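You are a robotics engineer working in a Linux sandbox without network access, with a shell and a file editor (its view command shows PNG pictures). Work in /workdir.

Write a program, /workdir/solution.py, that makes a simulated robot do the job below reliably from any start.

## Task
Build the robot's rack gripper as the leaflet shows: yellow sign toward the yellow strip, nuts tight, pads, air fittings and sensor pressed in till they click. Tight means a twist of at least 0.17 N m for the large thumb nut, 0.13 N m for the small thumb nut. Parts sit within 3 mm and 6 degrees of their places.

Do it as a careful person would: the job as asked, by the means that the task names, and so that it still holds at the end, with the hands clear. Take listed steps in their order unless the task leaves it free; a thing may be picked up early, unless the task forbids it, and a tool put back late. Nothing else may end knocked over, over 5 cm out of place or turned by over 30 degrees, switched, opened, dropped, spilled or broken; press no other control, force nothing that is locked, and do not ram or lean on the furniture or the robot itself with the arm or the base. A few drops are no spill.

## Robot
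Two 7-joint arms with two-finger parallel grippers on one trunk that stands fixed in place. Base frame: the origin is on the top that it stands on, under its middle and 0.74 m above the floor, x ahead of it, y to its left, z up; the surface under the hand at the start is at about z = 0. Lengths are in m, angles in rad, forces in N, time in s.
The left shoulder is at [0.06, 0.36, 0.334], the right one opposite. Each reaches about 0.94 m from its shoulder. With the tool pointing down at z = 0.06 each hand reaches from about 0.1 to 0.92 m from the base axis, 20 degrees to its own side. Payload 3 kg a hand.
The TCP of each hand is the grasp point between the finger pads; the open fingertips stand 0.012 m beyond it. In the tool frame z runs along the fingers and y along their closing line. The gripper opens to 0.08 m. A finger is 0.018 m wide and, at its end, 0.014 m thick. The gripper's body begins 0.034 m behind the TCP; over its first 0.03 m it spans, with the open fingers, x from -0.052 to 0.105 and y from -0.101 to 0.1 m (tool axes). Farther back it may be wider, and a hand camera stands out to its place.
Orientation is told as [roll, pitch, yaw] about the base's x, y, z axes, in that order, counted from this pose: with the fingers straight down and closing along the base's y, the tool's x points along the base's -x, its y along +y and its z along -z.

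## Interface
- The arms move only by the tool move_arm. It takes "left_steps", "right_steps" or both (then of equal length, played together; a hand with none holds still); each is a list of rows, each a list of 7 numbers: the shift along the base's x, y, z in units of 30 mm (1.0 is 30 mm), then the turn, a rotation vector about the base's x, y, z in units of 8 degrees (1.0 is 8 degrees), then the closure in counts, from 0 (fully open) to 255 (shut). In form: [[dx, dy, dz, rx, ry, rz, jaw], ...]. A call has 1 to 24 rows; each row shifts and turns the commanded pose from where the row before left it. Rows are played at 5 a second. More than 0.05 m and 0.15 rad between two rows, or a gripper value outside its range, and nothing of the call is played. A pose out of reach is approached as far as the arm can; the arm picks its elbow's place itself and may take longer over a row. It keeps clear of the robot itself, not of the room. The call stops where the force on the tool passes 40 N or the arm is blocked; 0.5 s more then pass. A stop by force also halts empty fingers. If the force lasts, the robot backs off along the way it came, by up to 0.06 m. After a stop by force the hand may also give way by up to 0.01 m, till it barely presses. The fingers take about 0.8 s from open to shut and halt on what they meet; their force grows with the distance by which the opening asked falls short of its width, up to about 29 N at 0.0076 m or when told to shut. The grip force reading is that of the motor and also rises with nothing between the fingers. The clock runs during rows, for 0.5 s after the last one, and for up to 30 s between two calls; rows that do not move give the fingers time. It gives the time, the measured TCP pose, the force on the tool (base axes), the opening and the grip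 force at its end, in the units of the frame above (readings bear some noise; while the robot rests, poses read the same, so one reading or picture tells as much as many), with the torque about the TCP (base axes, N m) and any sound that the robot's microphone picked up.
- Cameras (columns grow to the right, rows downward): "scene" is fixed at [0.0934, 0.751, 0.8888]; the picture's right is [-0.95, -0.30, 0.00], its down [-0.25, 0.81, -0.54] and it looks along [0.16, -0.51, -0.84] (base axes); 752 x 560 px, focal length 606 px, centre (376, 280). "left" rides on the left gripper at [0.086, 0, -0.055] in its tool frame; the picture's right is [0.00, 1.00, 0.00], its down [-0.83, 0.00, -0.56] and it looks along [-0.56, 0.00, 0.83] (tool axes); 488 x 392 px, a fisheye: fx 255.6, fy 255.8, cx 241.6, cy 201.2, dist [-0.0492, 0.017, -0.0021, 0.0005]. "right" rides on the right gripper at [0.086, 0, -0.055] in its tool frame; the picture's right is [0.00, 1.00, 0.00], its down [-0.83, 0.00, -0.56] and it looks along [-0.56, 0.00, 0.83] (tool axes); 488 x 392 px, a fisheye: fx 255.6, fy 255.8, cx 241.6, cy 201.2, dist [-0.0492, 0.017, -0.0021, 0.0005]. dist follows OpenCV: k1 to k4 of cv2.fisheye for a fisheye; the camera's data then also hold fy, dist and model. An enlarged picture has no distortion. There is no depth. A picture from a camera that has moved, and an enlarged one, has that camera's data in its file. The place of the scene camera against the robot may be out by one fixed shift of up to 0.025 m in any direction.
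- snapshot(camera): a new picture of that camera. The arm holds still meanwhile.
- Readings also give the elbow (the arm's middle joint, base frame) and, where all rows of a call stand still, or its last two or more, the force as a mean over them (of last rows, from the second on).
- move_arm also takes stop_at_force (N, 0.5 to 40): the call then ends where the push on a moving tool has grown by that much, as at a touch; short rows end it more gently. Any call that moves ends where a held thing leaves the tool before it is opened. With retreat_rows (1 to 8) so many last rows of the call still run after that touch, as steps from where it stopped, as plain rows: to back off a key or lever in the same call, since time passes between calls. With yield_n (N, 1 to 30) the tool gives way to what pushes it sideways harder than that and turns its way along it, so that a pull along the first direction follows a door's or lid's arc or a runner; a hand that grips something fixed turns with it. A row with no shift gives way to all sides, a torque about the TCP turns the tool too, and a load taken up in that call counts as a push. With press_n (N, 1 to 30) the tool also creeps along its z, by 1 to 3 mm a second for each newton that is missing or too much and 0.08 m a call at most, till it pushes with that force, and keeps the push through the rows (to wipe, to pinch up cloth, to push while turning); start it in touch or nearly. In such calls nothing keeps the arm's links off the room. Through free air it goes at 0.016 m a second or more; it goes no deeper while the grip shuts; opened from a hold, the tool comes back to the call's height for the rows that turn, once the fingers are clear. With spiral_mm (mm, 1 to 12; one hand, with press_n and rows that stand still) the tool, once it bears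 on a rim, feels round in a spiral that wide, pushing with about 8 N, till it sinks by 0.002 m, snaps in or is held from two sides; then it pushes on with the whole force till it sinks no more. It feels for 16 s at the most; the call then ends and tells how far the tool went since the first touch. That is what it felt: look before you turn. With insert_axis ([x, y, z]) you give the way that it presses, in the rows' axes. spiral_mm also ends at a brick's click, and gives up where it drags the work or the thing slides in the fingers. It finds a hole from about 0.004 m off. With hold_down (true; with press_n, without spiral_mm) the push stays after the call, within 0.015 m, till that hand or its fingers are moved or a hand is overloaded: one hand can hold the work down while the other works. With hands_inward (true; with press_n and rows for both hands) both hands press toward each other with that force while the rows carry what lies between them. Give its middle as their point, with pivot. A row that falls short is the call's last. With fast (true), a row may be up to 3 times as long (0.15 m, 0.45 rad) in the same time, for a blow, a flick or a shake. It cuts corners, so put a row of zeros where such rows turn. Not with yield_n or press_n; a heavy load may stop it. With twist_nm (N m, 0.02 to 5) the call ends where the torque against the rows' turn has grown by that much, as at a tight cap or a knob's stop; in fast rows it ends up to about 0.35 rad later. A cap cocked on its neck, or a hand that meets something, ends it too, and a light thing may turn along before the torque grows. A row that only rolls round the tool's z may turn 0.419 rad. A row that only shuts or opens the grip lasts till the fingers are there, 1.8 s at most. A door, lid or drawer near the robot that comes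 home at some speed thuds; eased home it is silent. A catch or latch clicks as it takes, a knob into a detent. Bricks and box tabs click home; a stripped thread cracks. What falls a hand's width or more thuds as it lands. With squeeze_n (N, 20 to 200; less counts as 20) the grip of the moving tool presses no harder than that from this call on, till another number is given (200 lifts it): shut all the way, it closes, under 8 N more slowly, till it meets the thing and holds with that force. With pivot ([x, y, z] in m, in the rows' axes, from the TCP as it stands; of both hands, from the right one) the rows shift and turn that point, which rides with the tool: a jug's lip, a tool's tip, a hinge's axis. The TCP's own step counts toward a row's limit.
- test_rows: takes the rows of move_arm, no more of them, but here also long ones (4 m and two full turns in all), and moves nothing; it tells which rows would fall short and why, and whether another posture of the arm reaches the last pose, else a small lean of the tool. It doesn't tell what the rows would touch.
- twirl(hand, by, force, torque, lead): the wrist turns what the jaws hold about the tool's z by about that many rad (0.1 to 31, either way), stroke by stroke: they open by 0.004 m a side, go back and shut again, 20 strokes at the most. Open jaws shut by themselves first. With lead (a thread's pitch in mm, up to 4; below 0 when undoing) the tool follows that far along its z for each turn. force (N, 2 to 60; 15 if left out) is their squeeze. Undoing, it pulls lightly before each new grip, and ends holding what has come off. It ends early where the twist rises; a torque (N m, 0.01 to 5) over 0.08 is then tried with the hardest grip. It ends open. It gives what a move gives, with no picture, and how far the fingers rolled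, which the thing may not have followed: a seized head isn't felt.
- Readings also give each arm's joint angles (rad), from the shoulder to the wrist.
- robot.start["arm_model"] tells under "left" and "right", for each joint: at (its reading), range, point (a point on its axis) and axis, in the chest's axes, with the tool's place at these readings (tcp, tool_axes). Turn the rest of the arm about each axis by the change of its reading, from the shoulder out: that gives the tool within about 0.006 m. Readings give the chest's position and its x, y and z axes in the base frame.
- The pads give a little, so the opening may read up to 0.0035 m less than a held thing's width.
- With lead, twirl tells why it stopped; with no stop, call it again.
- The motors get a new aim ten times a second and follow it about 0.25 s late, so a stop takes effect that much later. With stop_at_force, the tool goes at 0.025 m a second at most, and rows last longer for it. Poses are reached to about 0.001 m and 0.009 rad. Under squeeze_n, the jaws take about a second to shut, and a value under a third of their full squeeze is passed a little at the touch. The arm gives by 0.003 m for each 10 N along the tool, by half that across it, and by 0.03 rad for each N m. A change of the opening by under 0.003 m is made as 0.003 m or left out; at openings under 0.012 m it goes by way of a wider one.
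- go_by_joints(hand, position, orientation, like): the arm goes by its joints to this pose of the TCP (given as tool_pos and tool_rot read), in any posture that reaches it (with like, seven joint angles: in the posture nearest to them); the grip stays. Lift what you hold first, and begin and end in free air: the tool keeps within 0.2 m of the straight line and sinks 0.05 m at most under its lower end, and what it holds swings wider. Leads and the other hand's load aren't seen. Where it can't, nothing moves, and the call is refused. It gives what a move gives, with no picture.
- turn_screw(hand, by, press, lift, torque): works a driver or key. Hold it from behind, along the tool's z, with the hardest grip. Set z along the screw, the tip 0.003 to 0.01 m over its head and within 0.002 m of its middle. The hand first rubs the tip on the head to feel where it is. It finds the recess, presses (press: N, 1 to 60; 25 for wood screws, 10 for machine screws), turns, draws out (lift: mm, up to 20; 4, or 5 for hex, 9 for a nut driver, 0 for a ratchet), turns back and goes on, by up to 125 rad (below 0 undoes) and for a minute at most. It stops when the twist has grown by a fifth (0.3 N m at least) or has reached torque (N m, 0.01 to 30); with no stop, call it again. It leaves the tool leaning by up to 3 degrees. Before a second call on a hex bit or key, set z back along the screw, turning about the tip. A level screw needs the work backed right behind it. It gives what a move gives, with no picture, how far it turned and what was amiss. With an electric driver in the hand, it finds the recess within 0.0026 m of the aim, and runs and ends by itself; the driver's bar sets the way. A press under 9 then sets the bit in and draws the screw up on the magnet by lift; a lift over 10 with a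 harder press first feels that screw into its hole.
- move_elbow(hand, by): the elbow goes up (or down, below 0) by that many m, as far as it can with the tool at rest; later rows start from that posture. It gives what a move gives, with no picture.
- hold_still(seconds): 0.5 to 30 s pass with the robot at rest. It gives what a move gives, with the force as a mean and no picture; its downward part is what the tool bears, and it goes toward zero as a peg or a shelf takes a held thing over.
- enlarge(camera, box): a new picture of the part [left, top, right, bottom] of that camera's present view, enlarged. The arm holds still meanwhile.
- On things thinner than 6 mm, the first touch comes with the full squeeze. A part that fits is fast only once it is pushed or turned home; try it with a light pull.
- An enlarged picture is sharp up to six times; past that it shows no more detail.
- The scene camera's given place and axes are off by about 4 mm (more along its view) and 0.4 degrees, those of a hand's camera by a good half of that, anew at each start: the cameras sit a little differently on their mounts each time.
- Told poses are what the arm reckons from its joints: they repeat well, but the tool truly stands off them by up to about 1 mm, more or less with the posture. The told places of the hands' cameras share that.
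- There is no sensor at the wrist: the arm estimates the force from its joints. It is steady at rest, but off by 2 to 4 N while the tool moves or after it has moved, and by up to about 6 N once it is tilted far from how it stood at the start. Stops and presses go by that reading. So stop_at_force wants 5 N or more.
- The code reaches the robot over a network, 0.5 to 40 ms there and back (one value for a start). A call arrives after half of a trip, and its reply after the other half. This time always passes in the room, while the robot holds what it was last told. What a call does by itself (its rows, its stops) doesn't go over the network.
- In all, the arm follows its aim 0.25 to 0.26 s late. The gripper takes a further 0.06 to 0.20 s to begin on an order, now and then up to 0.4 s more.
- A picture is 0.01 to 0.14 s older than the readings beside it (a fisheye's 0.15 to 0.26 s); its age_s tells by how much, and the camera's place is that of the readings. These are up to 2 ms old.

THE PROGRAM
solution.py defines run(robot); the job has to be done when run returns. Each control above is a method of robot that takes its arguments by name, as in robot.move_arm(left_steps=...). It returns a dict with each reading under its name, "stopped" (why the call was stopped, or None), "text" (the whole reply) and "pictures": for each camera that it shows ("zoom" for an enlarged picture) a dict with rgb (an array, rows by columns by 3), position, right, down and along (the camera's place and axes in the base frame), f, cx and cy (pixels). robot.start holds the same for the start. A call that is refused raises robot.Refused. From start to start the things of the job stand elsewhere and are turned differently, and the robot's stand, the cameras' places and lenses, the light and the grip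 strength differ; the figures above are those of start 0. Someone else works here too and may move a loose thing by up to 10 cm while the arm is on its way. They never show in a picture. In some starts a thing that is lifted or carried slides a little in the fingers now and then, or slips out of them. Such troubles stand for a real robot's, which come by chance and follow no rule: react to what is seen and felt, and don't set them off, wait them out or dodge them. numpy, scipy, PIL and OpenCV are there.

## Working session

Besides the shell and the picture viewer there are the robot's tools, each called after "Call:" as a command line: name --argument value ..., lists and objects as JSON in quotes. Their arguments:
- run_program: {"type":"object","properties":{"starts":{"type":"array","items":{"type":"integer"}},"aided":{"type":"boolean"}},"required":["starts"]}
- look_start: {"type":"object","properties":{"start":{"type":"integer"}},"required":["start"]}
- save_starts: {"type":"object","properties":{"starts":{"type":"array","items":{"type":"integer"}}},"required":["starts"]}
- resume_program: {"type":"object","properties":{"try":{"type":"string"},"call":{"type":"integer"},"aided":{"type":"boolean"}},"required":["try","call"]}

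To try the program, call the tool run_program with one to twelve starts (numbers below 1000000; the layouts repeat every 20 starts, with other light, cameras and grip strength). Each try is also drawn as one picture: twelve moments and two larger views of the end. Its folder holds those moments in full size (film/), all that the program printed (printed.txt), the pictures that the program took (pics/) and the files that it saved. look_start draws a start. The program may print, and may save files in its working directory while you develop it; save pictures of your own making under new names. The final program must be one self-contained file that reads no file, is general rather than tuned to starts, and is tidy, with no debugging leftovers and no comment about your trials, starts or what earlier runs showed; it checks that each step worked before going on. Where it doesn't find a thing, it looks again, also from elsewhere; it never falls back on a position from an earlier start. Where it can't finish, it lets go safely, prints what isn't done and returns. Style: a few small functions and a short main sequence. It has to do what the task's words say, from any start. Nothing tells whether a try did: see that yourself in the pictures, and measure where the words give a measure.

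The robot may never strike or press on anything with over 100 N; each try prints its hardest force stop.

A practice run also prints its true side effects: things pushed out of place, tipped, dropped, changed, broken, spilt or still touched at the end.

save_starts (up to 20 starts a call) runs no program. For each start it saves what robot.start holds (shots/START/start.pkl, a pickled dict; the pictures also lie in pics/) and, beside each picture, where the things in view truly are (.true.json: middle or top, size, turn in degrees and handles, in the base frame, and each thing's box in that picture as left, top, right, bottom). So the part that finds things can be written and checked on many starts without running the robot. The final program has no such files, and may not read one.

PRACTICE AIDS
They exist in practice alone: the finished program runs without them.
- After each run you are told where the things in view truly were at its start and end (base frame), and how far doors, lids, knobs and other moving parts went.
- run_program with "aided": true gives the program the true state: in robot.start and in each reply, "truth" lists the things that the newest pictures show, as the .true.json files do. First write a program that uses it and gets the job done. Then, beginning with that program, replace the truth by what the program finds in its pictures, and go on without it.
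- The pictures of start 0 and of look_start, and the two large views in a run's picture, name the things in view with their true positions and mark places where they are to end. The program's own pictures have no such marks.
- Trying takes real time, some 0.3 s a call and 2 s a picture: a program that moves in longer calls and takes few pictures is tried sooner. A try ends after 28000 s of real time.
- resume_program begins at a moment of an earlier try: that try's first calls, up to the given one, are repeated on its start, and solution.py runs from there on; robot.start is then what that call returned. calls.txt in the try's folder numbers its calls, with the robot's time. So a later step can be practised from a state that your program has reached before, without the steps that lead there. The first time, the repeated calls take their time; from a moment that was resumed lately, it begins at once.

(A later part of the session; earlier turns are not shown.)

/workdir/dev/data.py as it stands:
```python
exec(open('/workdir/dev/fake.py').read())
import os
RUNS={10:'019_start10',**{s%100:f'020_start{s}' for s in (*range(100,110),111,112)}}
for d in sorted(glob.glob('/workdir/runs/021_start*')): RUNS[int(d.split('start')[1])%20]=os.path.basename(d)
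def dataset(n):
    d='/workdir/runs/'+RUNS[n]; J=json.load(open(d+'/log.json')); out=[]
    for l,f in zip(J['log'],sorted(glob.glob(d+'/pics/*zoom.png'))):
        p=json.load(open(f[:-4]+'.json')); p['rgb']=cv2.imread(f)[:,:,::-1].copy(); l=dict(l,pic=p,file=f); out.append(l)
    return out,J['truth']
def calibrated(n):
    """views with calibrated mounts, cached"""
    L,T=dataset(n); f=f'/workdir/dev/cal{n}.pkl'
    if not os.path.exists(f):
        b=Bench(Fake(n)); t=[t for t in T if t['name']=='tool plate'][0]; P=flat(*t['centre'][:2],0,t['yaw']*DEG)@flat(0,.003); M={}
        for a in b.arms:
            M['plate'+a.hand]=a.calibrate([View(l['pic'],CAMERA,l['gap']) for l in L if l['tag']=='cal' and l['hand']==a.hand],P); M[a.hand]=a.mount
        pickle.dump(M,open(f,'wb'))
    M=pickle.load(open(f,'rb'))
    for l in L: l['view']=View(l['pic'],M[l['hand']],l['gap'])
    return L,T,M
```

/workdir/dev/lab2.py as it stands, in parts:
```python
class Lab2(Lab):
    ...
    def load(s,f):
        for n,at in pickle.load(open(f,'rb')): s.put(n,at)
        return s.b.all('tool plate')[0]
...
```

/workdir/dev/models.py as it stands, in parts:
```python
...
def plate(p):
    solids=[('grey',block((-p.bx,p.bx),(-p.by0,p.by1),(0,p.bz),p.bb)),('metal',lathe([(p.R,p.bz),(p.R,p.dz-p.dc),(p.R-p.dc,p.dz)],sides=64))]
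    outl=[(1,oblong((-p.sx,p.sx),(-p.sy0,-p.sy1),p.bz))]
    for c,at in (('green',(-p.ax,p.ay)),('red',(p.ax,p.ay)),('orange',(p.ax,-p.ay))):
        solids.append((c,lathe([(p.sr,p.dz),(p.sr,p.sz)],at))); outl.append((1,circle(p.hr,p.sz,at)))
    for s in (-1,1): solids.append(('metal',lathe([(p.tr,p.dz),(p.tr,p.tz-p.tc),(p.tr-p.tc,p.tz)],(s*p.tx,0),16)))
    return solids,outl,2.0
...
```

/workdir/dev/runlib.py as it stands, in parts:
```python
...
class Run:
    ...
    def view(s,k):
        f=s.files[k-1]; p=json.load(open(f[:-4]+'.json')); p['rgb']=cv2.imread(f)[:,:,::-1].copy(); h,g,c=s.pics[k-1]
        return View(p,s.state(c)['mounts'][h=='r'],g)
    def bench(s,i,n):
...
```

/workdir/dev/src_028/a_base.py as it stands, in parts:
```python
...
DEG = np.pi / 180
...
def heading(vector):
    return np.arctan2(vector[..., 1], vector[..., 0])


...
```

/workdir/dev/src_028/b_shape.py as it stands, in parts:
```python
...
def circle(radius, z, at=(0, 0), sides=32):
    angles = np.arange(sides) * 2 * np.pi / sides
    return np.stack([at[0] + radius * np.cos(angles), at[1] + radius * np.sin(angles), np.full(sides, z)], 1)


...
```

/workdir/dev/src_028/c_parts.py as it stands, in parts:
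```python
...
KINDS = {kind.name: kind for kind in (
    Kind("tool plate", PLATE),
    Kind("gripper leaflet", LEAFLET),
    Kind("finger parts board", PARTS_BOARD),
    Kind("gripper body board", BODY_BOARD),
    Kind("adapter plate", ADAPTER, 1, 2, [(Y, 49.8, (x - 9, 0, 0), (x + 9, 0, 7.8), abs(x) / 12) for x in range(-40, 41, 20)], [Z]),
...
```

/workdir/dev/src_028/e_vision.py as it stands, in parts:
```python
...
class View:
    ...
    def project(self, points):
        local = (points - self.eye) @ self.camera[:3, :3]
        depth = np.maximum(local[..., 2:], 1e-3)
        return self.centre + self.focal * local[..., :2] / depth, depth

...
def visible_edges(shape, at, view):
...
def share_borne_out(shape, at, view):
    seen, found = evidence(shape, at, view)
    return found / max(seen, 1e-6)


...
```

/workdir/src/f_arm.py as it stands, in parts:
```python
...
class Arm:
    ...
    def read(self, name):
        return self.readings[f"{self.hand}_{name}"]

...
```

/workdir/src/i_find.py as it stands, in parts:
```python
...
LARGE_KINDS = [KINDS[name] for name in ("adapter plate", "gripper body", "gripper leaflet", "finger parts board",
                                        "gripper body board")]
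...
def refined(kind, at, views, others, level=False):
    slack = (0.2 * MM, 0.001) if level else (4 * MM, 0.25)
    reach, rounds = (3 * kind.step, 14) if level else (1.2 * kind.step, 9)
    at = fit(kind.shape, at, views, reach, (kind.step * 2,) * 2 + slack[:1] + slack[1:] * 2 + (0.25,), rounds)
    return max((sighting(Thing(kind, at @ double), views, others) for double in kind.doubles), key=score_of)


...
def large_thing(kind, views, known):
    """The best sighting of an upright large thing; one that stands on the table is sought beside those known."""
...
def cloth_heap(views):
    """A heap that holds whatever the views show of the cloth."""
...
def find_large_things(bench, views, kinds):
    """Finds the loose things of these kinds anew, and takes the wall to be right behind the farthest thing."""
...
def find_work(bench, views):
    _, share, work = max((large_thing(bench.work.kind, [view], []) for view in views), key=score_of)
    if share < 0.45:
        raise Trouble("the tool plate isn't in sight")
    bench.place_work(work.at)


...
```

```bash
cd /workdir && cat src/i_find.py; cat dev/runlib.py
```

```text
# ---------------------------------------------------------------- finding the things

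SMALL_KINDS = [kind for kind in KINDS.values() if kind.small]
LARGE_KINDS = [KINDS[name] for name in ("adapter plate", "gripper body", "gripper leaflet", "finger parts board",
                                        "gripper body board")]
LEVELS = (11 * MM, 0.0, 18 * MM)
# Overviews: the hand, the point that its camera aims at, the tool's tilt, the distance, and the width of the picture.
NEAR_VIEWS = [("right", (0.4, y, 0), CAMERA_SLANT, 0.42, 0.48) for y in (-0.25, 0.1)] + [
    ("right", (0.52, 0.1, 0), 0.2, 0.52, 0.8), ("left", (0.4, 0.45, 0), CAMERA_SLANT, 0.42, 0.48)]
FAR_VIEWS = [(hand, (0.64, y, 0), 0.15, 0.45, 0.48) for hand, y in (("left", 0.45), ("left", 0.1), ("right", -0.25))]
Sighting = namedtuple("Sighting", "score share thing")
score_of = attrgetter("score")


def loose_marks(view, things):
    """The pixels on edges that belong to none of these things."""
    claimed = np.zeros(view.size[::-1], np.uint8)
    width = int(np.ceil(2.5 + 2.5 * MM / view.pixel_size(view.on_level(view.size / 2, 0))))
    for shape, at in [(thing.shape, thing.at) for thing in things] + [screen[:2] for screen in view.screens]:
        lines = view.project(carry(at, shape.edge[shape.edges_from(carry(inverse(at), view.eye))]))[0]
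        for pixel in lines[(abs(lines) < 2000).all(1)].astype(int):
            cv2.circle(claimed, pixel.tolist(), width, 1, -1)
        for patch in shape.cover:
            pixels, depth = view.project(carry(at, patch))
            if depth.min() > 0.02:
                outline = cv2.convexHull(pixels.astype(np.int32))
                cv2.polylines(cv2.fillConvexPoly(claimed, outline, 1), [outline], True, 1, 2 * width)
    return (view.edges[0] > 0.55) & (claimed == 0)


def sighting(thing, views, others):
    """Weighs a pose by the views, and by whether the thing then rests on something, neither sunk nor afloat."""
    seen, found = sum(evidence(thing.shape, thing.at, view) for view in views) + (1e-6, 0)
    points = carry(thing.at, thing.kind.bulk)
    gaps = np.min([points[:, 2]] + [other.shape.distance(carry(inverse(other.at), points)) for other in others
                                    if norm(other.middle - thing.middle) < other.shape.radius + thing.shape.radius], axis=0)
    doubt = np.clip(2 * (gaps < -1.5 * MM).mean() - 0.06, 0, 0.4) + 0.1 * np.clip(gaps.min() / (2 * MM) - 1, 0, 1)
    share = found / seen - doubt * thing.kind.small
    return Sighting((share - 0.45) * seen, share, thing)


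def refined(kind, at, views, others, level=False):
    slack = (0.2 * MM, 0.001) if level else (4 * MM, 0.25)
    reach, rounds = (3 * kind.step, 14) if level else (1.2 * kind.step, 9)
    at = fit(kind.shape, at, views, reach, (kind.step * 2,) * 2 + slack[:1] + slack[1:] * 2 + (0.25,), rounds)
    return max((sighting(Thing(kind, at @ double), views, others) for double in kind.doubles), key=score_of)


def polished(thing, views, others):
    """The best that comes of fitting a thing anew from poses round about its own."""
    starts = [nudged(thing.at, np.append(0 * axis, 0.2 * axis), thing.middle) for axis in (X, Y, Z, -X, -Y, -Z)]
    starts += [thing.at @ double for double in thing.kind.doubles]
    return max((refined(thing.kind, at, views, others) for at in starts), key=score_of)


def overlap(one, other):
    if norm(one.middle - other.middle) > one.shape.radius + other.shape.radius:
        return False
    sunk = [(b.shape.distance(carry(inverse(b.at) @ a.at, a.shape.cloud)) < -MM).mean() for a, b in ((one, other), (other, one))]
    return max(sunk) > 0.04 or one.kind is other.kind and norm(one.middle - other.middle) < 9 * MM


def places_for(kind, view, middle, radius, others):
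    """Spots round a point, on the table or on what stands there, where the view shows a sign of such a thing."""
    relief, places = Relief(others), middle * (1, 1, 0) + grid(*[np.arange(-radius, radius, kind.step)] * 2, [0])
    places = places[norm((places - middle)[:, :2]) < radius]
    levels = np.round([relief.height(places + step) for step in grid(*[(-0.4, 0, 0.4)] * 2, [0]) * kind.shape.radius], 3)
    levels = np.sort(levels, axis=0)[::4] if kind.small else np.arange(0, levels.max() + 0.03, 8 * MM)[:, None]
    places = np.unique(np.concatenate([places + Z * level[:, None] for level in levels]), axis=0)
    places = places[view.frames(places + 10 * MM * Z)]
    columns, rows = view.project(places + 10 * MM * Z)[0].astype(int).T
    tints, signs = np.bincount(kind.shape.tint + 1)[1:], [loose_marks(view, [other for other in others if not other.fitted])]
    if len(tints) and kind.small:
        signs.append(cv2.morphologyEx((view.tints[tints.argmax()] > 0.5).astype(np.uint8), cv2.MORPH_OPEN, np.ones((2, 2))))
    distances = [cv2.distanceTransform(1 - sign.astype(np.uint8), cv2.DIST_L2, 3)[rows, columns] for sign in signs]
    return places[np.max(distances, axis=0) * view.pixel_size(middle) < 0.45 * kind.shape.radius]


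def recognise(kinds, views, middle, radius, others):
    """The things of these kinds that lie within a radius of a point, among some others that are known."""
    first, views = views[0], [view.behind([other for other in others if other.fitted]) for view in views]
    found, things = [], []
    for kind in kinds:
        places = places_for(kind, first, middle, radius + 5 * MM, others)
        stances = kind.stances(90 if kind.shape is ADAPTER else 180)
        found += [refined(kind, at, views, others) for at in guesses(kind, stances, views, places, 12)]
    taken = [other for other in others if other.kind.small and other.shape is not FINGER]
    for _, share, thing in sorted(found, key=score_of, reverse=True):
        if share > 0.45 and not any(overlap(thing, other) for other in things + taken):
            _, share, thing = polished(thing, views, others)
            things += [thing] * bool(share > 0.56 and not any(overlap(thing, other) for other in things + taken))
    return [thing for thing in things if norm((thing.middle - middle)[:2]) < radius][:sum(kind.count for kind in kinds)]


def inspect(bench, point, kind):
    """Looks closely at a place from all sides, and notes what lies there: small parts, or else a thing of this kind."""
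    kinds, span, distance = (SMALL_KINDS, 0.15, 0.23) if kind.small else ([kind], 0.24, 0.26)
    kinds, radius = [kind for kind in kinds if len(bench.fitted(kind)) < kind.count], 50 * MM
    point = np.append(point[:2], min(0.7 * bench.relief().height(point, 6), 0.07) + 15 * MM)
    views = bench.look_round(point, span, distance)
    if views:
        if norm(point - bench.plate.middle) < 0.1:
            with suppress(Missing):
                check_work(bench, views[0], 6 * MM)
        others = [thing for thing in bench.things if thing.fitted or thing.kind not in kinds]
        found = recognise(kinds, views, point, radius, others)
        bench.forget([old for old in bench.things if old not in others and (
            norm((old.middle - point)[:2]) < radius - 6 * MM or any(overlap(old, new) for new in found))])
        bench.things += found


def overview(bench, plan, offset):
    """Pictures of the table from high up, each with the arm that took it."""
    pictures = []
    for hand, point, tilt, distance, span in plan:
        arm = bench.arms[HANDS.index(hand)]
        bench.use(arm)
        bench.travel(arm, aimed(point + offset, 0, tilt, distance), 0.33)
        pictures.append((arm, arm.picture(point + offset - X * 0.08 * (span < 0.5), span)))
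    return pictures


def large_thing(kind, views, known):
    """The best sighting of an upright large thing; one that stands on the table is sought beside those known."""
    levels = [0.0] if kind.floor else LEVELS
    places = grid(np.arange(0.1, 0.75, kind.step), np.arange(-0.45, 0.7, kind.step), levels[:1])
    places = places[Relief([thing for thing in known if thing.kind.floor and kind.floor]).height(places, 50) == 0]
    poses = [at for view in views for at in guesses(kind, kind.stances(0), [view], places[view.frames(places)], 4)]
    poses = [at for number, at in enumerate(poses) if all(apart(kind, at, other) > kind.step for other in poses[:number])]
    best = max((refined(kind, at, views, [], True) for at in poses), key=score_of)
    return max(best, *(refined(kind, levelled(best.thing.at, z), views, [], True) for z in levels), key=score_of)


def cloth_heap(views):
    """A heap that holds whatever the views show of the cloth."""
    points = []
    for view in views:
        mask = cv2.morphologyEx((view.tints[TINTS.index("teal")] > 0.5).astype(np.uint8), cv2.MORPH_OPEN, np.ones((13, 13)))
        points += list(view.on_level(np.argwhere(mask)[::7, ::-1].astype(float), 0.03)[:, :2] / MM)
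    if len(points) < 30:
        return []
    rim = np.array(points)[ConvexHull(points).vertices]
    layers = [np.insert(rim.mean(0) + share * (rim - rim.mean(0)), 2, z, 1) for share, z in ((1.05, 0), (1.05, 50), (0.6, 145))]
    return [Thing(Kind("cloth", Shape([("teal", np.vstack(layers))], spacing=10)), np.eye(4))]


def unexplained(views, things):
    """Points of the table where the views show something unknown, and how strongly; straight lines hardly count."""
    points, weights = [], []
    for view in views:
        marks = loose_marks(view, things + FRAME_POSTS)
        total, *lean = (cv2.blur((marks * part).astype(np.float32), (21, 21))
                        for part in (1, np.cos(2 * view.edges[1]), np.sin(2 * view.edges[1])))
        points.append(view.on_level(np.argwhere(marks)[:, ::-1].astype(float), 15 * MM))
        weights.append((total - np.hypot(*lean))[marks])
    points, weights = np.concatenate(points), np.concatenate(weights)
    inside = ((points[:, :2] > (0.06, -0.44)) & (points[:, :2] < (0.72, 0.66))).all(1)
    return points, weights * inside * (Relief(FRAME_POSTS).height(points, 25) == 0)


def find_large_things(bench, views, kinds):
    """Finds the loose things of these kinds anew, and takes the wall to be right behind the farthest thing."""
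    parts = []
    for kind in kinds:
        bench.forget(bench.loose(kind) + bench.loose(WALL))
        if not bench.fitted(kind):
            _, share, thing = large_thing(kind, [view.behind(parts) for view in views], bench.things)
            bench.things += [thing] * bool(share > (0.4 if kind.floor else 0.6))
            parts += bench.loose(kind) * (not kind.floor)
    boards = Relief([thing for thing in bench.things if thing.kind.floor and thing.kind in LARGE_KINDS])
    for part in parts:
        level = boards.height(carry(part.at, 0.8 * part.shape.cloud)).max()
        part.at = refined(part.kind, levelled(part.at, level), views, [], True).thing.at
        if level > max(LEVELS) + MM:  # a picture on the leaflet
            bench.forget([part])
    ends = [carry(thing.at, thing.shape.corners)[:, 0].max() for thing in bench.things if thing.kind.name in KINDS]
    bench.things.append(Thing(WALL, flat(max(*ends, 0.68) + 10 * MM, 0)))


def find_other_parts(bench, views):
    """Inspects one unknown spot of the views after the other, and then the work, till no part is lacking."""
    visited, on_work = [], list(carry(bench.plate.at, grid(*[(-40 * MM, 40 * MM)] * 2, [0])))
    while bench.lacks() and on_work:
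        kind, (points, weights) = bench.lacks()[-1], unexplained(views, bench.things)
        size = (50 if kind.small else 110) * MM
        weights *= norm(points[:, None] - np.array(visited + [9 * X])).min(1) > 0.7 * size
        if weights.max() < 0.04 or len(visited) > 15:
            visited.append(on_work.pop())
        else:
            near = points[(norm(points - points[weights.argmax()]) < size) & (weights > min(0.1, 0.7 * weights.max()))]
            visited.append((near.min(0) + near.max(0)) / 2)
        inspect(bench, visited[-1], kind)


def find_work(bench, views):
    _, share, work = max((large_thing(bench.work.kind, [view], []) for view in views), key=score_of)
    if share < 0.45:
        raise Trouble("the tool plate isn't in sight")
    bench.place_work(work.at)


def survey(bench, offset=0 * X):
    """Finds the things on the table, and sets the hands' cameras right by the plate."""
    pictures = overview(bench, NEAR_VIEWS, offset)
    views = [view for _, view in pictures]
    bench.things = [thing for thing in bench.things if thing.kind.name in KINDS] + cloth_heap(views)
    find_work(bench, views)
    find_large_things(bench, views[:3], [KINDS["gripper leaflet"]])
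    for arm in [arm for arm in bench.arms if arm.mount is CAMERA]:
        close_ups = bench.look_round(bench.plate.middle, 0.25, 0.25, [arm])
        if len(close_ups) < 2:
            raise Trouble(f"the {arm.hand} hand gets no good look at the tool plate")
        bench.place_work(arm.calibrate(close_ups, bench.plate.at))
    for arm, view in pictures:
        view.camera = view.tool @ arm.mount
    find_large_things(bench, views, LARGE_KINDS)
    for view in views:
        view.clue_maps.clear()
    find_other_parts(bench, views[:2] + views[3:])
    if bench.lacks():
        find_other_parts(bench, [view for _, view in overview(bench, FAR_VIEWS, offset * Y)])
_n=__name__; __name__='x'; exec(open('/workdir/dev/p1.py').read()); __name__=_n
import re
class Run:
    def __init__(s,name):
        s.d='/workdir/runs/'+name; s.S=pickle.load(open(s.d+'/states.pkl','rb')); s.files=sorted(glob.glob(s.d+'/pics/*zoom.png'),key=lambda f:int(os.path.basename(f).split('_')[0]))
        s.pics=[]; gap={'l':.08,'r':.08}; hand='r'
        for l in open(s.d+'/trace.txt'):
            m=re.match(r'\d+ \d+s \S+ ([lr]) .* gap ([-\d.]+)',l)
            if m: hand=m[1]; gap[hand]=float(m[2])/1000
            if l.rstrip().endswith('PIC'): s.pics.append((hand,gap[hand],int(l.split()[0])))
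    def state(s,call): return ([x for x in s.S if x['call']<=call] or s.S[:1])[-1]
    def view(s,k):
        f=s.files[k-1]; p=json.load(open(f[:-4]+'.json')); p['rgb']=cv2.imread(f)[:,:,::-1].copy(); h,g,c=s.pics[k-1]
        return View(p,s.state(c)['mounts'][h=='r'],g)
    def bench(s,i,n):
        b=Bench(Fake(n)); st=s.S[i]
        for name,at,f,rec in st['things']:
            t=Thing(KINDS.get(name) or (WALL if name=='wall' else Kind(name,Shape(*rec,spacing=10))),at); t.fitted=f; b.things.append(t)
            if name=='tool plate': b.things.remove(b.plate); b.plate=t
        b.add_to_work(b.plate)
        for a,m in zip(b.arms,st['mounts']): a.mount=m
        b.busy=b.arms[st['busy']=='right']; return b
```

```bash
cd /workdir && python - <<'E'
import pickle, numpy as np, glob, re
np.set_printoptions(precision=0, suppress=True)
for d in sorted(glob.glob('runs/03[01]_*')):
    S = pickle.load(open(d+'/states.pkl','rb'))
    out=[]
    last=None
    for s in S:
        l=[(n,(at[:3,3]*1000).round().tolist(), round(np.degrees(np.arctan2(at[1,0],at[0,0])))) for n,at,f,r in s['things'] if 'leaf' in n or n=='wall']
        if l!=last: out.append((s['call'],l))
        last=l
    print(d, out)
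E
grep -n -i "leaflet" src/*.py | cut -c1-200
```

```text
runs/030_start0 [(170, [('gripper leaflet', [644.0, 114.0, 0.0], -91), ('wall', [752.0, 0.0, 0.0], 0)]), (463, [('gripper leaflet', [644.0, 115.0, 0.0], -91), ('wall', [752.0, 0.0, 0.0], 0)])]
runs/030_start11 [(168, [('gripper leaflet', [644.0, 66.0, -0.0], -90), ('wall', [751.0, 0.0, 0.0], 0)])]
runs/030_start14 [(156, [('gripper leaflet', [613.0, -71.0, -1.0], -91), ('wall', [722.0, 0.0, 0.0], 0)]), (1434, [('gripper leaflet', [614.0, -71.0, -1.0], -91), ('wall', [723.0, 0.0, 0.0], 0)]), (1579, [('gripper leaflet', [613.0, -71.0, 0.0], -91), ('wall', [723.0, 0.0, 0.0], 0)]), (1625, [('gripper leaflet', [614.0, -71.0, -0.0], -91), ('wall', [723.0, 0.0, 0.0], 0)])]
runs/030_start15 [(148, [('gripper leaflet', [662.0, 63.0, 0.0], -96), ('wall', [788.0, 0.0, 0.0], 0)]), (1060, [('gripper leaflet', [662.0, 61.0, 0.0], -96), ('wall', [788.0, 0.0, 0.0], 0)])]
runs/030_start8 [(147, [('gripper leaflet', [584.0, 97.0, -0.0], -98), ('wall', [719.0, 0.0, 0.0], 0)]), (920, [('gripper leaflet', [584.0, 98.0, 0.0], -98), ('wall', [719.0, 0.0, 0.0], 0)]), (1090, [('gripper leaflet', [584.0, 97.0, -0.0], -98), ('wall', [719.0, 0.0, 0.0], 0)])]
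runs/031_start16 [(164, [('gripper leaflet', [673.0, 196.0, 0.0], -89), ('wall', [783.0, 0.0, 0.0], 0)]), (270, [('gripper leaflet', [674.0, 198.0, -0.0], -89), ('wall', [785.0, 0.0, 0.0], 0)])]
runs/031_start17 [(178, [('gripper leaflet', [648.0, 251.0, 0.0], -96), ('wall', [777.0, 0.0, 0.0], 0)])]
runs/031_start18 [(139, [('gripper leaflet', [605.0, 182.0, -0.0], -83), ('wall', [736.0, 0.0, 0.0], 0)]), (393, [('gripper leaflet', [577.0, 393.0, -0.0], -83), ('wall', [709.0, 0.0, 0.0], 0)]), (1050, [('gripper leaflet', [627.0, 199.0, -0.0], -82), ('wall', [760.0, 0.0, 0.0], 0)])]
runs/031_start19 [(155, [('gripper leaflet', [635.0, 153.0, -0.0], -86), ('wall', [754.0, 0.0, 0.0], 0)])]
runs/031_start4 [(173, [('gripper leaflet', [630.0, 121.0, -0.0], -80), ('wall', [771.0, 0.0, 0.0], 0)])]
src/c_parts.py:54:LEAFLET = Shape([("white", np.vstack([oblong((-210, 210), (-94.5, 96), 0), oblong((-210, 210), (-96.5, 96), 4),
src/c_parts.py:125:    Kind("gripper leaflet", LEAFLET),
src/i_find.py:6:LARGE_KINDS = [KINDS[name] for name in ("adapter plate", "gripper body", "gripper leaflet", "finger parts board",
src/i_find.py:176:        if level > max(LEVELS) + MM:  # a picture on the leaflet
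src/i_find.py:210:    find_large_things(bench, views[:3], [KINDS["gripper leaflet"]])
src/l_job.py:185:    """The leaflet's steps. A part's place on its base is given in mm."""
```

```bash
cd /workdir && cat src/e_vision.py | sed -n 1,221p; sed -n 50,60p src/c_parts.py; sed -n 60,161p src/c_parts.py
```

```text
# ---------------------------------------------------------------- pictures

BORDER = 110
CAMERA_SLANT = 34.2 * DEG
CAMERA = pose((0.0855, 0, -0.0545), turn(Y * -CAMERA_SLANT) @ turn(Z * 90 * DEG))


class View:
    """An enlarged picture, the poses of its camera and tool, and the things known to stand in the way."""

    def __init__(self, picture, mount, gap):
        self.image = cv2.GaussianBlur(picture["rgb"].astype(np.float32), (0, 0), 0.7)
        self.focal, self.centre = picture["f"], np.array([picture["cx"], picture["cy"]])
        self.size = np.array(self.image.shape[1::-1])
        axes = Rotation.from_matrix(np.array([picture[axis] for axis in ("right", "down", "along")]).T).as_matrix()
        self.tool = pose(picture["position"], axes) @ inverse(CAMERA)
        self.camera, self.clue_maps = self.tool @ mount, {}
        jaws = [self.tool @ flat(0, side * gap / 2, 0, (1 - side) * 90 * DEG) for side in SIDES]
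        self.screens = [(PALM, self.tool, MM)] + [(JAW, at, 0.5 * MM) for at in jaws]

    @property
    def eye(self):
        return self.camera[:3, 3]

    def behind(self, things):
        """The same view, with these things known to stand in the way."""
        view = copy(self)
        view.screens = self.screens + [(thing.shape, thing.at, 0.5 * MM) for thing in things]
        return view

    def project(self, points):
        local = (points - self.eye) @ self.camera[:3, :3]
        depth = np.maximum(local[..., 2:], 1e-3)
        return self.centre + self.focal * local[..., :2] / depth, depth

    def rays(self, pixels):
        plane = (pixels - self.centre) / self.focal
        return np.concatenate([plane, np.ones_like(plane[..., :1])], -1) @ self.camera[:3, :3].T

    def on_level(self, pixels, z):
        rays = self.rays(pixels)
        return self.eye + rays * (z - self.eye[2]) / np.minimum(rays[..., 2:], -1e-3)

    def pixel_size(self, point):
        return float(self.project(point)[1][0]) / self.focal

    def frames(self, points, border=3):
        pixels = self.project(points)[0]
        return ((pixels > border) & (pixels < self.size - 1 - border)).all(-1)

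    def sees(self, points):
        clear = self.frames(points)
        for shape, at, margin in self.screens:
            back = inverse(at)
            middle, rays = carry(at, shape.middle) - self.eye, unit(points - self.eye)
            near = clear & (norm(np.cross(rays, middle)) < shape.radius + 2 * MM)
            if near.any():
                clear[near] = ~shape.hides(carry(back, points[near]), carry(back, self.eye), margin)
        return clear

    def colours(self, pixels):
        pixels = pixels.astype(np.float32)
        return cv2.remap(self.image, pixels[..., 0], pixels[..., 1], cv2.INTER_LINEAR, borderMode=cv2.BORDER_REPLICATE)

    @cached_property
    def tints(self):
        """How much each pixel is of each tint, from 0 to 1."""
        hue, saturation, value = cv2.split(cv2.cvtColor(self.image, cv2.COLOR_RGB2HSV))
        vivid = np.clip((saturation - 0.28) / 0.12, 0, 1) * np.clip((value - 12) / 12, 0, 1)
        maps = [vivid * np.clip(2.5 - 2 * abs((hue - middle + 180) % 360 - 180) / width, 0, 1) for middle, width in HUES.values()]
        return np.array(maps + [(1 - vivid) * np.clip(4.5 - 7 * value / np.percentile(value, 75), 0, 1)])

    @cached_property
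    def edges(self):
        """The strength of the edge at each pixel, from 0 to 1, and the heading of its normal."""
        slopes = sum(factor * cv2.Sobel(self.image, -1, *order) for factor, order in ((1, (1, 0)), (1j, (0, 1)))) / 4
        contrast = norm(slopes) / (self.image.mean(-1) + 40)
        return contrast ** 2 / (contrast ** 2 + 0.12 ** 2), np.angle((slopes ** 2).sum(-1)) / 2

    def clues(self, slack):
        """Maps that speak for (up to 100) or against (-100) each tint and an edge of each heading, within slack pixels."""
        if slack not in self.clue_maps:
            strength, angle = self.edges
            disc = cv2.getStructuringElement(cv2.MORPH_ELLIPSE, (2 * slack + 1,) * 2)
            maps = [cv2.dilate(strength * (np.cos(2 * angle - way * np.pi / 4) > 0.75), disc) for way in range(8)]
            maps = np.array([cv2.GaussianBlur(layer, (0, 0), 0.6 * slack) for layer in (*self.tints, *maps)])
            self.clue_maps[slack] = np.pad((200 * maps - 100).astype(np.int8), ((0, 0), (BORDER,) * 2, (BORDER,) * 2))
        return self.clue_maps[slack]

    def find_edges(self, points, tangents, reach):
        """Looks across each projected edge point: pixel normals, offsets of the edges found, and their strength."""
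        pixels = self.project(points)[0]
        along = self.project(points + 1e-4 * tangents)[0] - pixels
        along = unit(along)
        normals = along[:, ::-1] * (1, -1)
        steps = np.arange(-int(reach) - 3, int(reach) + 4)
        lines = pixels[:, None] + steps[:, None] * normals[:, None]
        profile = sum(self.colours(lines + shift * along[:, None]) for shift in (-2, 0, 2)) / 3
        slope = norm(profile[:, 2:] - profile[:, :-2])
        contrast = slope[:, 1:-1] / (profile[:, 2:-2].mean(-1) + 40)
        peak = (slope[:, 1:-1] >= slope[:, 2:]) & (slope[:, 1:-1] >= slope[:, :-2])
        strength = peak * contrast ** 2 / (contrast ** 2 + 0.09 ** 2)
        best = (strength * np.exp(-0.7 * (steps[2:-2] / reach) ** 2)).argmax(1)
        rows = np.arange(len(best))
        before, top, after = (slope[rows, best + k] for k in range(3))
        offset = steps[best + 2] + np.clip((after - before) / np.maximum(2 * (2 * top - before - after), 1e-6), -1, 1)
        return normals, offset, strength[rows, best]


def visible_edges(shape, at, view):
    if not view.frames(carry(at, shape.edge[::5])).any():
        return np.zeros((0, 3)), np.zeros((0, 3)), np.zeros(0)
    drawn = shape.edges_from(carry(inverse(at), view.eye))
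    drawn = drawn[view.sees(carry(at, shape.edge[drawn]))]
    points, tangents = carry(at, shape.edge[drawn]), shape.tangent[drawn] @ at[:3, :3].T
    return points, tangents, shape.length[drawn] * norm(np.cross(tangents, unit(points - view.eye)))


def edge_equations(shape, at, view, reach, pivot):
    """Weighted equations for the small shift and turn about the pivot that lay the shape's edges on the picture's."""
    points, tangents, lengths = visible_edges(shape, at, view)
    if not len(points):
        return np.zeros((0, 6)), np.zeros(0)
    pixel = view.pixel_size(carry(at, shape.middle))
    reach = np.clip(reach / pixel, 1.5, 40)
    normals, offset, strength = view.find_edges(points, tangents, reach)
    pixels, depth = view.project(points)
    slant = -dot(normals, pixels - view.centre)[:, None] / view.focal
    pull = (np.hstack([normals, slant]) * view.focal / depth) @ view.camera[:3, :3].T
    weight = np.sqrt(strength * lengths / (8 * MM) / (1 + (2.5 * offset / reach) ** 2) ** 2)
    weight = weight / np.hypot(0.4, 0.1 * MM / pixel)
    table = np.column_stack([pull, np.cross(points - pivot, pull), offset]) * weight[:, None]
    if shape.radius < SMALL:  # its size in the picture tells little of its distance
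        growth = 0.015 * table[:, :3] @ (pivot - view.eye)
        table -= (1 - 1 / np.hypot(1, norm(growth))) * np.outer(unit(growth), unit(growth) @ table)
    return table[:, :6], table[:, 6]


def nudged(at, step, pivot):
    rotation = turn(step[3:])
    return pose(pivot + step[:3] - rotation @ pivot, rotation) @ at


def fit(shape, at, views, reach=3 * MM, doubt=None, rounds=9, start=None):
    """Refines a pose. doubt: how far it may be off, along and about the base's axes, or that as an information matrix."""
    doubt = np.array((0.02,) * 3 + (0.5,) * 3 if doubt is None else doubt)
    prior = np.diag(doubt ** -2.0) if doubt.ndim == 1 else doubt
    expected, at = at, at if start is None else start
    for reach in np.geomspace(reach, 0.35 * MM, rounds):
        pivot = carry(at, shape.middle)
        rows, values = map(np.concatenate, zip(*[edge_equations(shape, at, view, reach, pivot) for view in views]))
        back = np.concatenate([carry(expected, shape.middle) - pivot, turn_between(at, expected)])
        at = nudged(at, np.linalg.solve(rows.T @ rows + prior, rows.T @ values + prior @ back), pivot)
    return at


def evidence(shape, at, view):
    """How much of a shape's edges and colours is in sight, and how much of that the picture bears out."""
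    points, tangents, lengths = visible_edges(shape, at, view)
    if not len(points):
        return np.zeros(2)
    reach = max(1.5, 0.6 * MM / view.pixel_size(carry(at, shape.middle)))
    _, offset, strength = view.find_edges(points, tangents, reach)
    eye = carry(inverse(at), view.eye)
    skin = shape.tinted_from(eye)
    skin = skin[view.sees(carry(at, shape.skin[skin]))]
    columns, rows = np.round(view.project(carry(at, shape.skin[skin]))[0]).astype(int).T
    weights = np.concatenate([lengths, 0.4 * shape.patch * dot(shape.normal[skin], unit(eye - shape.skin[skin]))])
    found = np.concatenate([strength * np.exp(-0.7 * (offset / reach) ** 2), view.tints[shape.tint[skin], rows, columns]])
    return np.array([weights.sum(), weights @ found])


def share_borne_out(shape, at, view):
    seen, found = evidence(shape, at, view)
    return found / max(seen, 1e-6)


def rough_scores(kind, stances, places, view):
    """How well the picture agrees with a thing in each stance (rows) at each of some near places (columns)."""
    middle = places.mean(0)
    directions = np.round(7 * unit(view.eye - middle) @ stances[:, :3, :3]).astype(int)
    directions, which = np.unique(directions, axis=0, return_inverse=True)
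    sketches = np.array([kind.shape.sketch(tuple(direction)) for direction in directions])[which.ravel()]
    points = carry(stances, sketches[..., :3]) + middle
    pixels = view.project(points)[0]
    along = view.project(points + 1e-4 * sketches[..., 3:6] @ np.swapaxes(stances[:, :3, :3], 1, 2))[0] - pixels
    layer = np.where(sketches[..., 6] < 0, len(TINTS) + np.round(heading(along) * 8 / np.pi + 4) % 8, sketches[..., 6])
    clues = view.clues(int(max(1, round(0.6 * kind.step / view.pixel_size(middle)))))
    strides, lift = (1, clues.shape[2]), Z * kind.shape.middle[2] * 0.7
    firsts = (layer * clues[0].size + (np.round(pixels).clip(-BORDER, view.size + BORDER) + BORDER) @ strides).astype(np.int32)
    shifts = (np.round(view.project(places + lift)[0] - view.project(middle + lift)[0]) @ strides).astype(np.int32)
    total = np.zeros((len(stances), len(places)), np.int16)
    for first in firsts.T:
        total += clues.take(first[:, None] + shifts, mode="clip")
    return total * sketches[:, :1, 7] / 100


def best_of(values, count):
    return np.argsort(-values, kind="stable")[:count]


def apart(kind, one, other):
    """How far a thing's points lie between two poses, at most."""
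    probes = kind.shape.middle + 0.6 * kind.shape.radius * np.array([X / 2, Y / 2, Z, -Z] if kind.small else [X, -X, Y])
    return norm(carry(one @ kind.twins, probes) - carry(other, probes)).max(-1).min()


def guesses(kind, stances, views, places, count):
    """The likeliest unlike poses of a thing in one of the stances whose foot is at one of the places."""
    cells = np.floor(places / (14 * kind.step, 14 * kind.step, 25 * MM)) @ (1, 1e3, 1e6)
    found, chosen = [], []
    for cell in np.unique(cells):
        scores = rough_scores(kind, stances, places[cells == cell], views[0])
        likely, near = stances[best_of(scores.max(1), 400)], places[cells == cell][best_of(scores.max(0), 150)]
        scores = sum(rough_scores(kind, likely, near, view) for view in views)
        found += [(scores[row].max(), shifted(likely[row], near[scores[row].argmax()])) for row in best_of(scores.max(1), 60)]
    for _, at in sorted(found, key=lambda guess: -guess[0]):
        if len(chosen) < count and all(apart(kind, at, other) > 2.2 * kind.step for other in chosen):
            chosen.append(at)
    return chosen
    [(1, oblong((-100, -20), (-112, -102.6), 11))] + [(1, circle(3.2, 24, (x, 92))) for x in (-60, 0)], 3, 10)
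JAW = Shape([("black", block((-9.5, 9.5), (-0.5, 15), (-6, 12.5))), ("white", block((-11, 11), (6, 22), (-15, -4))),
             ("white", block((-11, 11), (10, 28), (-36, -14)))], spacing=2)
PALM = Shape([("white", block((-21, 21), (-104, 104), (-75, -34)))], spacing=10)
LEAFLET = Shape([("white", np.vstack([oblong((-210, 210), (-94.5, 96), 0), oblong((-210, 210), (-96.5, 96), 4),
                                      oblong((-210, 210), (55, 59), 265)]))], spacing=5)
BODY_BOARD = Shape([("grey", block((-99.6, 99.6), (-114.6, 114.6), (0, 11)))]
                   + [("grey", block((40 * side - 5, 40 * side + 5), (41, 99), (11, 18))) for side in SIDES],
                   [(1, oblong((-90, -9.5), (-112, -102.6), 11))], 3, 10)



def round_clamps(width, low, high):
    return [(turn(Z * angle) @ X, width, (0, 0, low), (0, 0, high)) for angle in np.arange(12) * 15 * DEG]


def upside_down(height):
    return pose(Z * height * MM, turn(X * np.pi))


def grips_of(axis, width, low, high, drawback=0):
    """Tool poses that close along an axis on a patch of the part; each with the width and how poor its hold is."""
    patch = grid(*[np.linspace(a, b, min(9, int(b - a) + 1)) for a, b in zip(low, high)]) * MM
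    middle, first = patch.mean(0), np.cross(axis, Z) if abs(axis[2]) < 0.5 else X
    frame = np.array([first, axis, np.cross(first, axis)]).T
    offsets = np.stack(np.meshgrid([-8, -4, 0, 4, 8], 0, [1, 3.5, 5.5, 7, 8.5, 10, 12, 14, 16, 18]), -1).reshape(-1, 3) * MM
    grips = pose(middle, turn(np.arange(72)[:, None] * 5 * DEG * axis) @ frame)[:, None] @ pose(-offsets)
    grips = grips.reshape(-1, 4, 4)
    local = carry(inverse(grips), patch)
    depth = np.minimum(9 * MM - abs(local[..., 0]), 8.5 * MM - abs(local[..., 2] - 3.5 * MM))
    share = np.clip(depth / (3 * MM) + 0.3, 0, 1).mean(1)
    share, off_middle = share / share.max(), np.tile(norm(offsets - 3.5 * MM * Z), 72)
    grips, flaw = grips[share > 0.25], (drawback + 3 * (1 - share) ** 2 + off_middle / (30 * MM))[share > 0.25]
    return np.concatenate([grips, grips @ flat(0, 0, 0, np.pi)]), np.full(2 * len(grips), width * MM), np.tile(flaw, 2)


class Kind:
    """A sort of thing. twins: how many turns about its z leave it the same; rests: its axes that may point up;
    double: a change of pose after which it looks nearly the same."""

    def __init__(self, name, shape, count=1, twins=1, clamps=(), rests=(), double=None):
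        self.name, self.shape, self.count, self.clamps, self.rests = name, shape, count, clamps, rests
        self.doubles = [np.eye(4)] + ([] if double is None else [double])
        self.small, self.step = shape.radius < SMALL, np.clip(shape.radius / 12.5, 2 * MM, 11 * MM)
        self.floor = not clamps
        self.leans = [side * 20 * DEG * axis for axis in (X, Y)[:len(rests) // 2] for side in SIDES]
        self.plug = 9 * MM if shape in (SENSOR, RED_FITTING, GREEN_FITTING) else 0
        self.bulk = shape.cloud[shape.cloud[:, 2] > self.plug - 0.1 * MM]
        self.twins = pose(rotation=turn(np.arange(twins)[:, None] * 2 * np.pi / twins * Z))

    def resting(self, up, spin=0 * X):
        """The pose with this axis upward and then turned, the middle over the origin and the lowest corner level with it."""
        at = pose(rotation=turn(spin) @ aligning(up, Z))
        return shifted(at, -np.append(carry(at, self.shape.middle)[:2], carry(at, self.bulk)[:, 2].min()))

    @lru_cache(maxsize=None)
    def stances(self, steepest):
        """The ways in which it may lie, turned from upright by up to so many degrees."""
        ups = [turn(Z * about) @ turn(X * -slope) @ Z for slope in np.arange(0, steepest + 1, 15) * DEG
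               for about in np.arange(0, 360 / len(self.twins), 90 / max(round(6 * np.sin(slope)), 0.25)) * DEG]
        yaws = pose(rotation=turn(np.arange(0, 360, 12 if self.small else 5)[:, None] * DEG * Z))
        return np.concatenate([yaws @ self.resting(up) for up in ups])

    @cached_property
    def grips(self):
        """Tool poses in the thing's frame, their widths and flaws; one flaw is that the camera sees it end on."""
        grips, widths, flaws = (np.concatenate(column) for column in zip(*[grips_of(*clamp) for clamp in self.clamps]))
        return grips, widths, flaws + (2.5 if self.plug else 0.8) * (grips[:, 2, 0] > 0.55)


ROUND = 24
FITTING_CLAMPS = round_clamps(12.6, 17, 29) + [(Z, 35, (-2, -2, 17.5), (2, 2, 17.5))]
BODY_CLAMPS = ([(X, 44, (0, y - 9, 16), (0, y + 9, 32), abs(y) / 40) for y in (-36, -18, 0, 18, 36)]
               + [(Y, 37.3, (-9, y, 34.5), (9, y, 39.5), 1) for y in (-30, 30)])
KINDS = {kind.name: kind for kind in (
    Kind("tool plate", PLATE),
    Kind("gripper leaflet", LEAFLET),
    Kind("finger parts board", PARTS_BOARD),
    Kind("gripper body board", BODY_BOARD),
    Kind("adapter plate", ADAPTER, 1, 2, [(Y, 49.8, (x - 9, 0, 0), (x + 9, 0, 7.8), abs(x) / 12) for x in range(-40, 41, 20)], [Z]),
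    Kind("gripper body", BODY, 1, 1, BODY_CLAMPS, [Z], flat(0, 0, 0, np.pi)),
    Kind("red air fitting", RED_FITTING, 1, ROUND, FITTING_CLAMPS, [Y]),
    Kind("green air fitting", GREEN_FITTING, 1, ROUND, FITTING_CLAMPS, [Y]),
    Kind("rack sensor", SENSOR, 1, ROUND, round_clamps(13, 39, 53) + round_clamps(12, 20, 36), [Y]),
    Kind("large thumb nut", LARGE_NUT, 2, ROUND, round_clamps(24.4, 7, 17) + [(Z, 18, (-5, -5, 9), (5, 5, 9))], [Z, Y],
         upside_down(23)),
    Kind("small thumb nut", SMALL_NUT, 2, ROUND, round_clamps(19.2, 7, 15) + [(Z, 16, (-5, -5, 8), (5, 5, 8))], [Z, Y],
         upside_down(21)),
    Kind("gripper finger", FINGER, 2, 1, [(Y, 6, (-9, 20, 24), (9, 20, 42)), (X, 20, (0, 17, 22), (0, 23, 42)),
                                          (X, 20, (0, -4, 0), (0, 20, 8)), (Z, 8, (-9, -20, 4), (9, -4, 4))], [Z, X, -X, -Y],
         pose((0, 23 * MM, 23 * MM), turn(unit(Z - Y) * np.pi))),
    Kind("finger pad", PAD, 2, 2, [(X, 26.6, (0, -5, 3), (0, 5, 19)), (Y, 12.5, (-9, 0, 3), (9, 0, 19)),
                                   (Z, 19.9, (-9, -5, 10), (9, 5, 10))], [Z, Y], upside_down(19.9)))}

NUTS, PUSH_FITS = (LARGE_NUT, SMALL_NUT), (RED_FITTING, GREEN_FITTING, SENSOR, PAD)
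TIGHT = {LARGE_NUT: 0.17, SMALL_NUT: 0.13}
# How far over its place a part first meets its seat, and how far over it it stops till it is pressed or turned.
WAYS = {shape: (rise * MM, proud * MM) for shape, rise, proud in (
    (RED_FITTING, 10, 2), (GREEN_FITTING, 10, 2), (SENSOR, 10, 2), (ADAPTER, 28, 0), (BODY, 20, 0), (FINGER, 20, 0),
    (LARGE_NUT, 14, 6.5), (SMALL_NUT, 12, 5.5), (PAD, 18, 4))}


class Thing:
    def __init__(self, kind, at):
        self.kind, self.shape, self.at, self.fitted = kind, kind.shape, at, False

    @property
    def middle(self):
        return carry(self.at, self.shape.middle)

    @property
    def top(self):
        return carry(self.at, self.shape.corners)[:, 2].max()
```

```bash
cd /workdir && cat dev/p1.py | head -30; cat > dev/lf.py <<'E'
exec(open('/workdir/dev/runlib.py').read())
import sys
r = Run('031_start18')
ks = [i+1 for i,l in enumerate([l for l in open(r.d+'/trace.txt') if l.rstrip().endswith('PIC')]) if 'overview' in l]
print(ks)
K = KINDS['gripper leaflet']
true = [at for n,at,f,rec in r.S[0]['things'] if n=='gripper leaflet'][0]
for j in range(0,len(ks),4):
    views=[r.view(k) for k in ks[j:j+4]]
    if len(views)<4: break
    s = refined(K,true,views,[],True); print('true start', round(s.score,3), round(s.share,2), s.thing.at[:3,3]*1000, [round(share_borne_out(K.shape,s.thing.at,v),2) for v in views])
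    for vs in (views[:3], views):
        s = large_thing(K,vs,[]); print('   search', round(s.score,3), round(s.share,2), s.thing.at[:3,3]*1000)
    ims=[]
    for v in views:
        im=np.clip(v.image[:,:,::-1]*1.2,0,255).astype(np.uint8).copy()
        for p in v.project(visible_edges(K.shape,true,v)[0])[0]: cv2.circle(im,tuple(p.astype(int)),1,(255,0,255),-1)
        ims.append(cv2.resize(im,(400,400)))
    cv2.imwrite(f'/tmp/lf{j//4}.png',np.hstack(ims))
cv2.imwrite('/tmp/lf.png',np.vstack([cv2.imread(f'/tmp/lf{j}.png') for j in range(3)]))
E
OPENBLAS_NUM_THREADS=1 python dev/lf.py
```

```text
exec(open('/workdir/dev/data.py').read())
def draw(v,items,f=None):
    im=np.clip(v.image[:,:,::-1]*1.2,0,255).astype(np.uint8).copy()
    for shape,at in items:
        for p in v.project(visible_edges(shape,at,v)[0])[0]: cv2.circle(im,tuple(np.round(p*16).astype(int)),8,(255,0,255),-1,cv2.LINE_AA,4)
    if f: cv2.imwrite(f,im)
    return im
if __name__=='__main__':
  for n in map(int,sys.argv[1:]):
    L,T=dataset(n); V=[View(l['pic'],CAMERA,l['gap']) for l in L[:4]]
    for name,z,vs in (('tool plate',0,[1]),('finger parts board',0,[0,1]),('gripper body board',0,[3]),('adapter plate',.018,[3]),('gripper body',.011,[3]),('gripper leaflet',0,[2])):
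        k=KINDS[name]; t0=time.time(); res=[]
        for i in vs:
            v=V[i]; P=grid(np.arange(0.1,0.75,k.step),np.arange(-0.45,0.7,k.step),[z]); P=P[v.frames(P)]
            for s,at in guesses(k,[v],P,4):
                at=fit(k.shape,at,[v],1.2*k.step,(.02,.02,.001,.002,.002,.2)); e=evidence(k.shape,at,v); res.append((2*e[1]-e[0],e[1]/max(e[0],1e-9),s,at))
        res.sort(key=lambda r:-r[0]); t=[t for t in T if t['name']==name][0]; at=res[0][3]
        other=[r for r in res if apart(k,r[3],at)>0.02]
        print(n,f"{name:20s} {time.time()-t0:.1f}s d",((carry(at,k.shape.middle)-t['centre'])*1000).round(),round(wrap(heading(at[:,0])-t['yaw']*DEG)/DEG),np.array(res[0][:3]),np.array(other[0][:3]) if other else '')
def crop(v,shape,at,size=300,span=None):
    c=carry(at,shape.middle); px=v.project(c)[0]; half=(span or shape.radius*1.25)/v.pixel_size(c); k=size/2/half
    A=np.array([[k,0,size/2-k*px[0]],[0,k,size/2-k*px[1]]]); im=cv2.warpAffine(np.clip(v.image[:,:,::-1]*1.4,0,255).astype(np.uint8),A,(size,size),flags=cv2.INTER_CUBIC)
    P,Tn,_=visible_edges(shape,at,v)
    if len(P):
        reach=max(1.5,0.6*MM/v.pixel_size(c)); _,o,s=v.find_edges(P,Tn,reach); s=s*np.exp(-.7*(o/reach)**2)
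        for p,q in zip(v.project(P)[0]*k+A[:,2],s): cv2.circle(im,tuple(np.round(p*16).astype(int)),16,(255,int(255*q),int(255*(1-q))) ,-1,cv2.LINE_AA,4)
    return im
def sheet(ims,cols=6,f='pics/m.png'):
    ims=ims+[ims[0]*0]*(-len(ims)%cols); cv2.imwrite(f,np.vstack([np.hstack(ims[i:i+cols]) for i in range(0,len(ims),cols)]))
[1, 2, 3, 4, 76, 77, 78, 79, 117, 118, 119, 120, 159, 160, 161, 162, 191, 192, 193]
true start 0.852 0.8 [604.62 182.09  -0.37] [np.float64(0.61), np.float64(0.93), np.float64(0.75), np.float64(0.89)]
   search 0.663 0.78 [604.7  181.8   -0.45]
   search 0.843 0.8 [604.55 182.05  -0.34]
true start 0.686 0.79 [604.33 183.63  -0.68] [np.float64(0.71), np.float64(0.83), np.float64(0.78), np.float64(0.89)]
   search 0.565 0.77 [604.3  184.06  -0.69]
   search 0.671 0.79 [604.19 183.59  -0.57]
true start 0.778 0.82 [627.24 199.17  -0.31] [np.float64(0.71), np.float64(0.85), np.float64(0.8), np.float64(0.89)]
   search 0.563 0.78 [627.47 200.38  -0.62]
   search 0.767 0.81 [627.16 199.09  -0.25]
true start 0.831 0.89 [627.34 199.31  -0.  ] [np.float64(0.61), np.float64(0.96), np.float64(0.89), np.float64(0.84)]
   search 0.717 0.89 [627.32 199.67  -0.  ]
   search 0.828 0.89 [627.17 199.18   0.24]
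```

```bash
cd /workdir && cat > dev/lf2.py <<'E'
exec(open('/workdir/dev/runlib.py').read())
r = Run('031_start18')
for i,s in enumerate(r.S):
    if s['call'] in (139,393) or 300<s['call']<400:
        print(i, s['call'], s['step'], [(n[:12], (at[:3,3]*1000).round().astype(int).tolist(), round(heading(at[:,0])/DEG)) for n,at,f,rec in s['things'] if n in ('cloth','wall') or not KINDS[n].small])
i=[i for i,s in enumerate(r.S) if s['call']<393][-1]
b=r.bench(i,18)
views=[r.view(k) for k in (76,77,78,79)]
b.things = [t for t in b.things if t.kind.name in KINDS] + cloth_heap(views)
print([ (t.kind.name, t.shape.corners.min(0), t.shape.corners.max(0)) for t in b.things if t.kind.name=='cloth'])
find_work(b,views); print(b.plate.at[:3,3])
find_large_things(b, views[:3], [KINDS["gripper leaflet"]]); print([(t.kind.name,t.at[:3,3]*1000) for t in b.things if t.kind.floor])
find_large_things(b, views, LARGE_KINDS); print([(t.kind.name,t.at[:3,3]*1000) for t in b.things if t.kind.floor])
cv2.imwrite('/tmp/lf.png', np.hstack([cv2.resize(np.clip(v.image[:,:,::-1]*1.2,0,255).astype(np.uint8),(400,400)) for v in views]))
E
OPENBLAS_NUM_THREADS=1 python dev/lf2.py
```

```text
0 139 fasten [('tool plate', [288, 154, -1], -86), ('cloth', [0, 0, 0], 0), ('adapter plat', [377, 380, 19], 95), ('gripper body', [209, 395, 12], -129), ('gripper leaf', [605, 182, 0], -83), ('finger parts', [301, -90, 0], -90), ('gripper body', [308, 375, 1], -86), ('wall', [736, 0, 0], 0)]
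5 302 recover [('tool plate', [289, 154, -1], -86), ('cloth', [0, 0, 0], 0), ('adapter plat', [288, 154, 24], -86), ('gripper body', [214, 390, 426], -129), ('gripper leaf', [605, 182, 0], -83), ('finger parts', [301, -90, 0], -90), ('gripper body', [308, 375, 1], -86), ('wall', [736, 0, 0], 0)]
6 326 fasten [('tool plate', [289, 154, -1], -86), ('cloth', [0, 0, 0], 0), ('adapter plat', [288, 154, 24], -86), ('gripper leaf', [605, 182, 0], -83), ('finger parts', [301, -90, 0], -90), ('gripper body', [308, 375, 1], -86), ('wall', [736, 0, 0], 0), ('gripper body', [208, 396, 11], -130)]
7 350 recover [('tool plate', [289, 154, -1], -86), ('cloth', [0, 0, 0], 0), ('adapter plat', [288, 154, 24], -86), ('gripper leaf', [605, 182, 0], -83), ('finger parts', [301, -90, 0], -90), ('gripper body', [308, 375, 1], -86), ('wall', [736, 0, 0], 0), ('gripper body', [206, 397, 432], -130)]
8 393 fasten [('tool plate', [289, 154, 0], -86), ('adapter plat', [289, 154, 24], -86), ('cloth', [0, 0, 0], 0), ('gripper body', [262, 352, 11], -131), ('gripper leaf', [577, 393, 0], -83), ('finger parts', [301, -90, 0], -90), ('gripper body', [307, 375, 0], -86), ('wall', [709, 0, 0], 0)]
[('cloth', array([0.32, 0.6 , 0.  ]), array([0.56, 0.77, 0.14]))]
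[0.29 0.15 0.  ]
[('tool plate', array([288.92, 154.22,   0.05])), ('finger parts board', array([300.96, -90.04,  -0.2 ])), ('gripper body board', array([308.26, 374.64,   0.56])), ('cloth', array([0., 0., 0.])), ('gripper leaflet', array([578.23, 393.12,  -0.3 ])), ('wall', array([709.14,   0.  ,   0.  ]))]
[('tool plate', array([288.92, 154.22,   0.05])), ('cloth', array([0., 0., 0.])), ('gripper leaflet', array([577.37, 393.02,  -0.25])), ('finger parts board', array([301.15, -90.25,  -0.26])), ('gripper body board', array([307.41, 374.77,   0.37])), ('wall', array([709.12,   0.  ,   0.  ]))]
```

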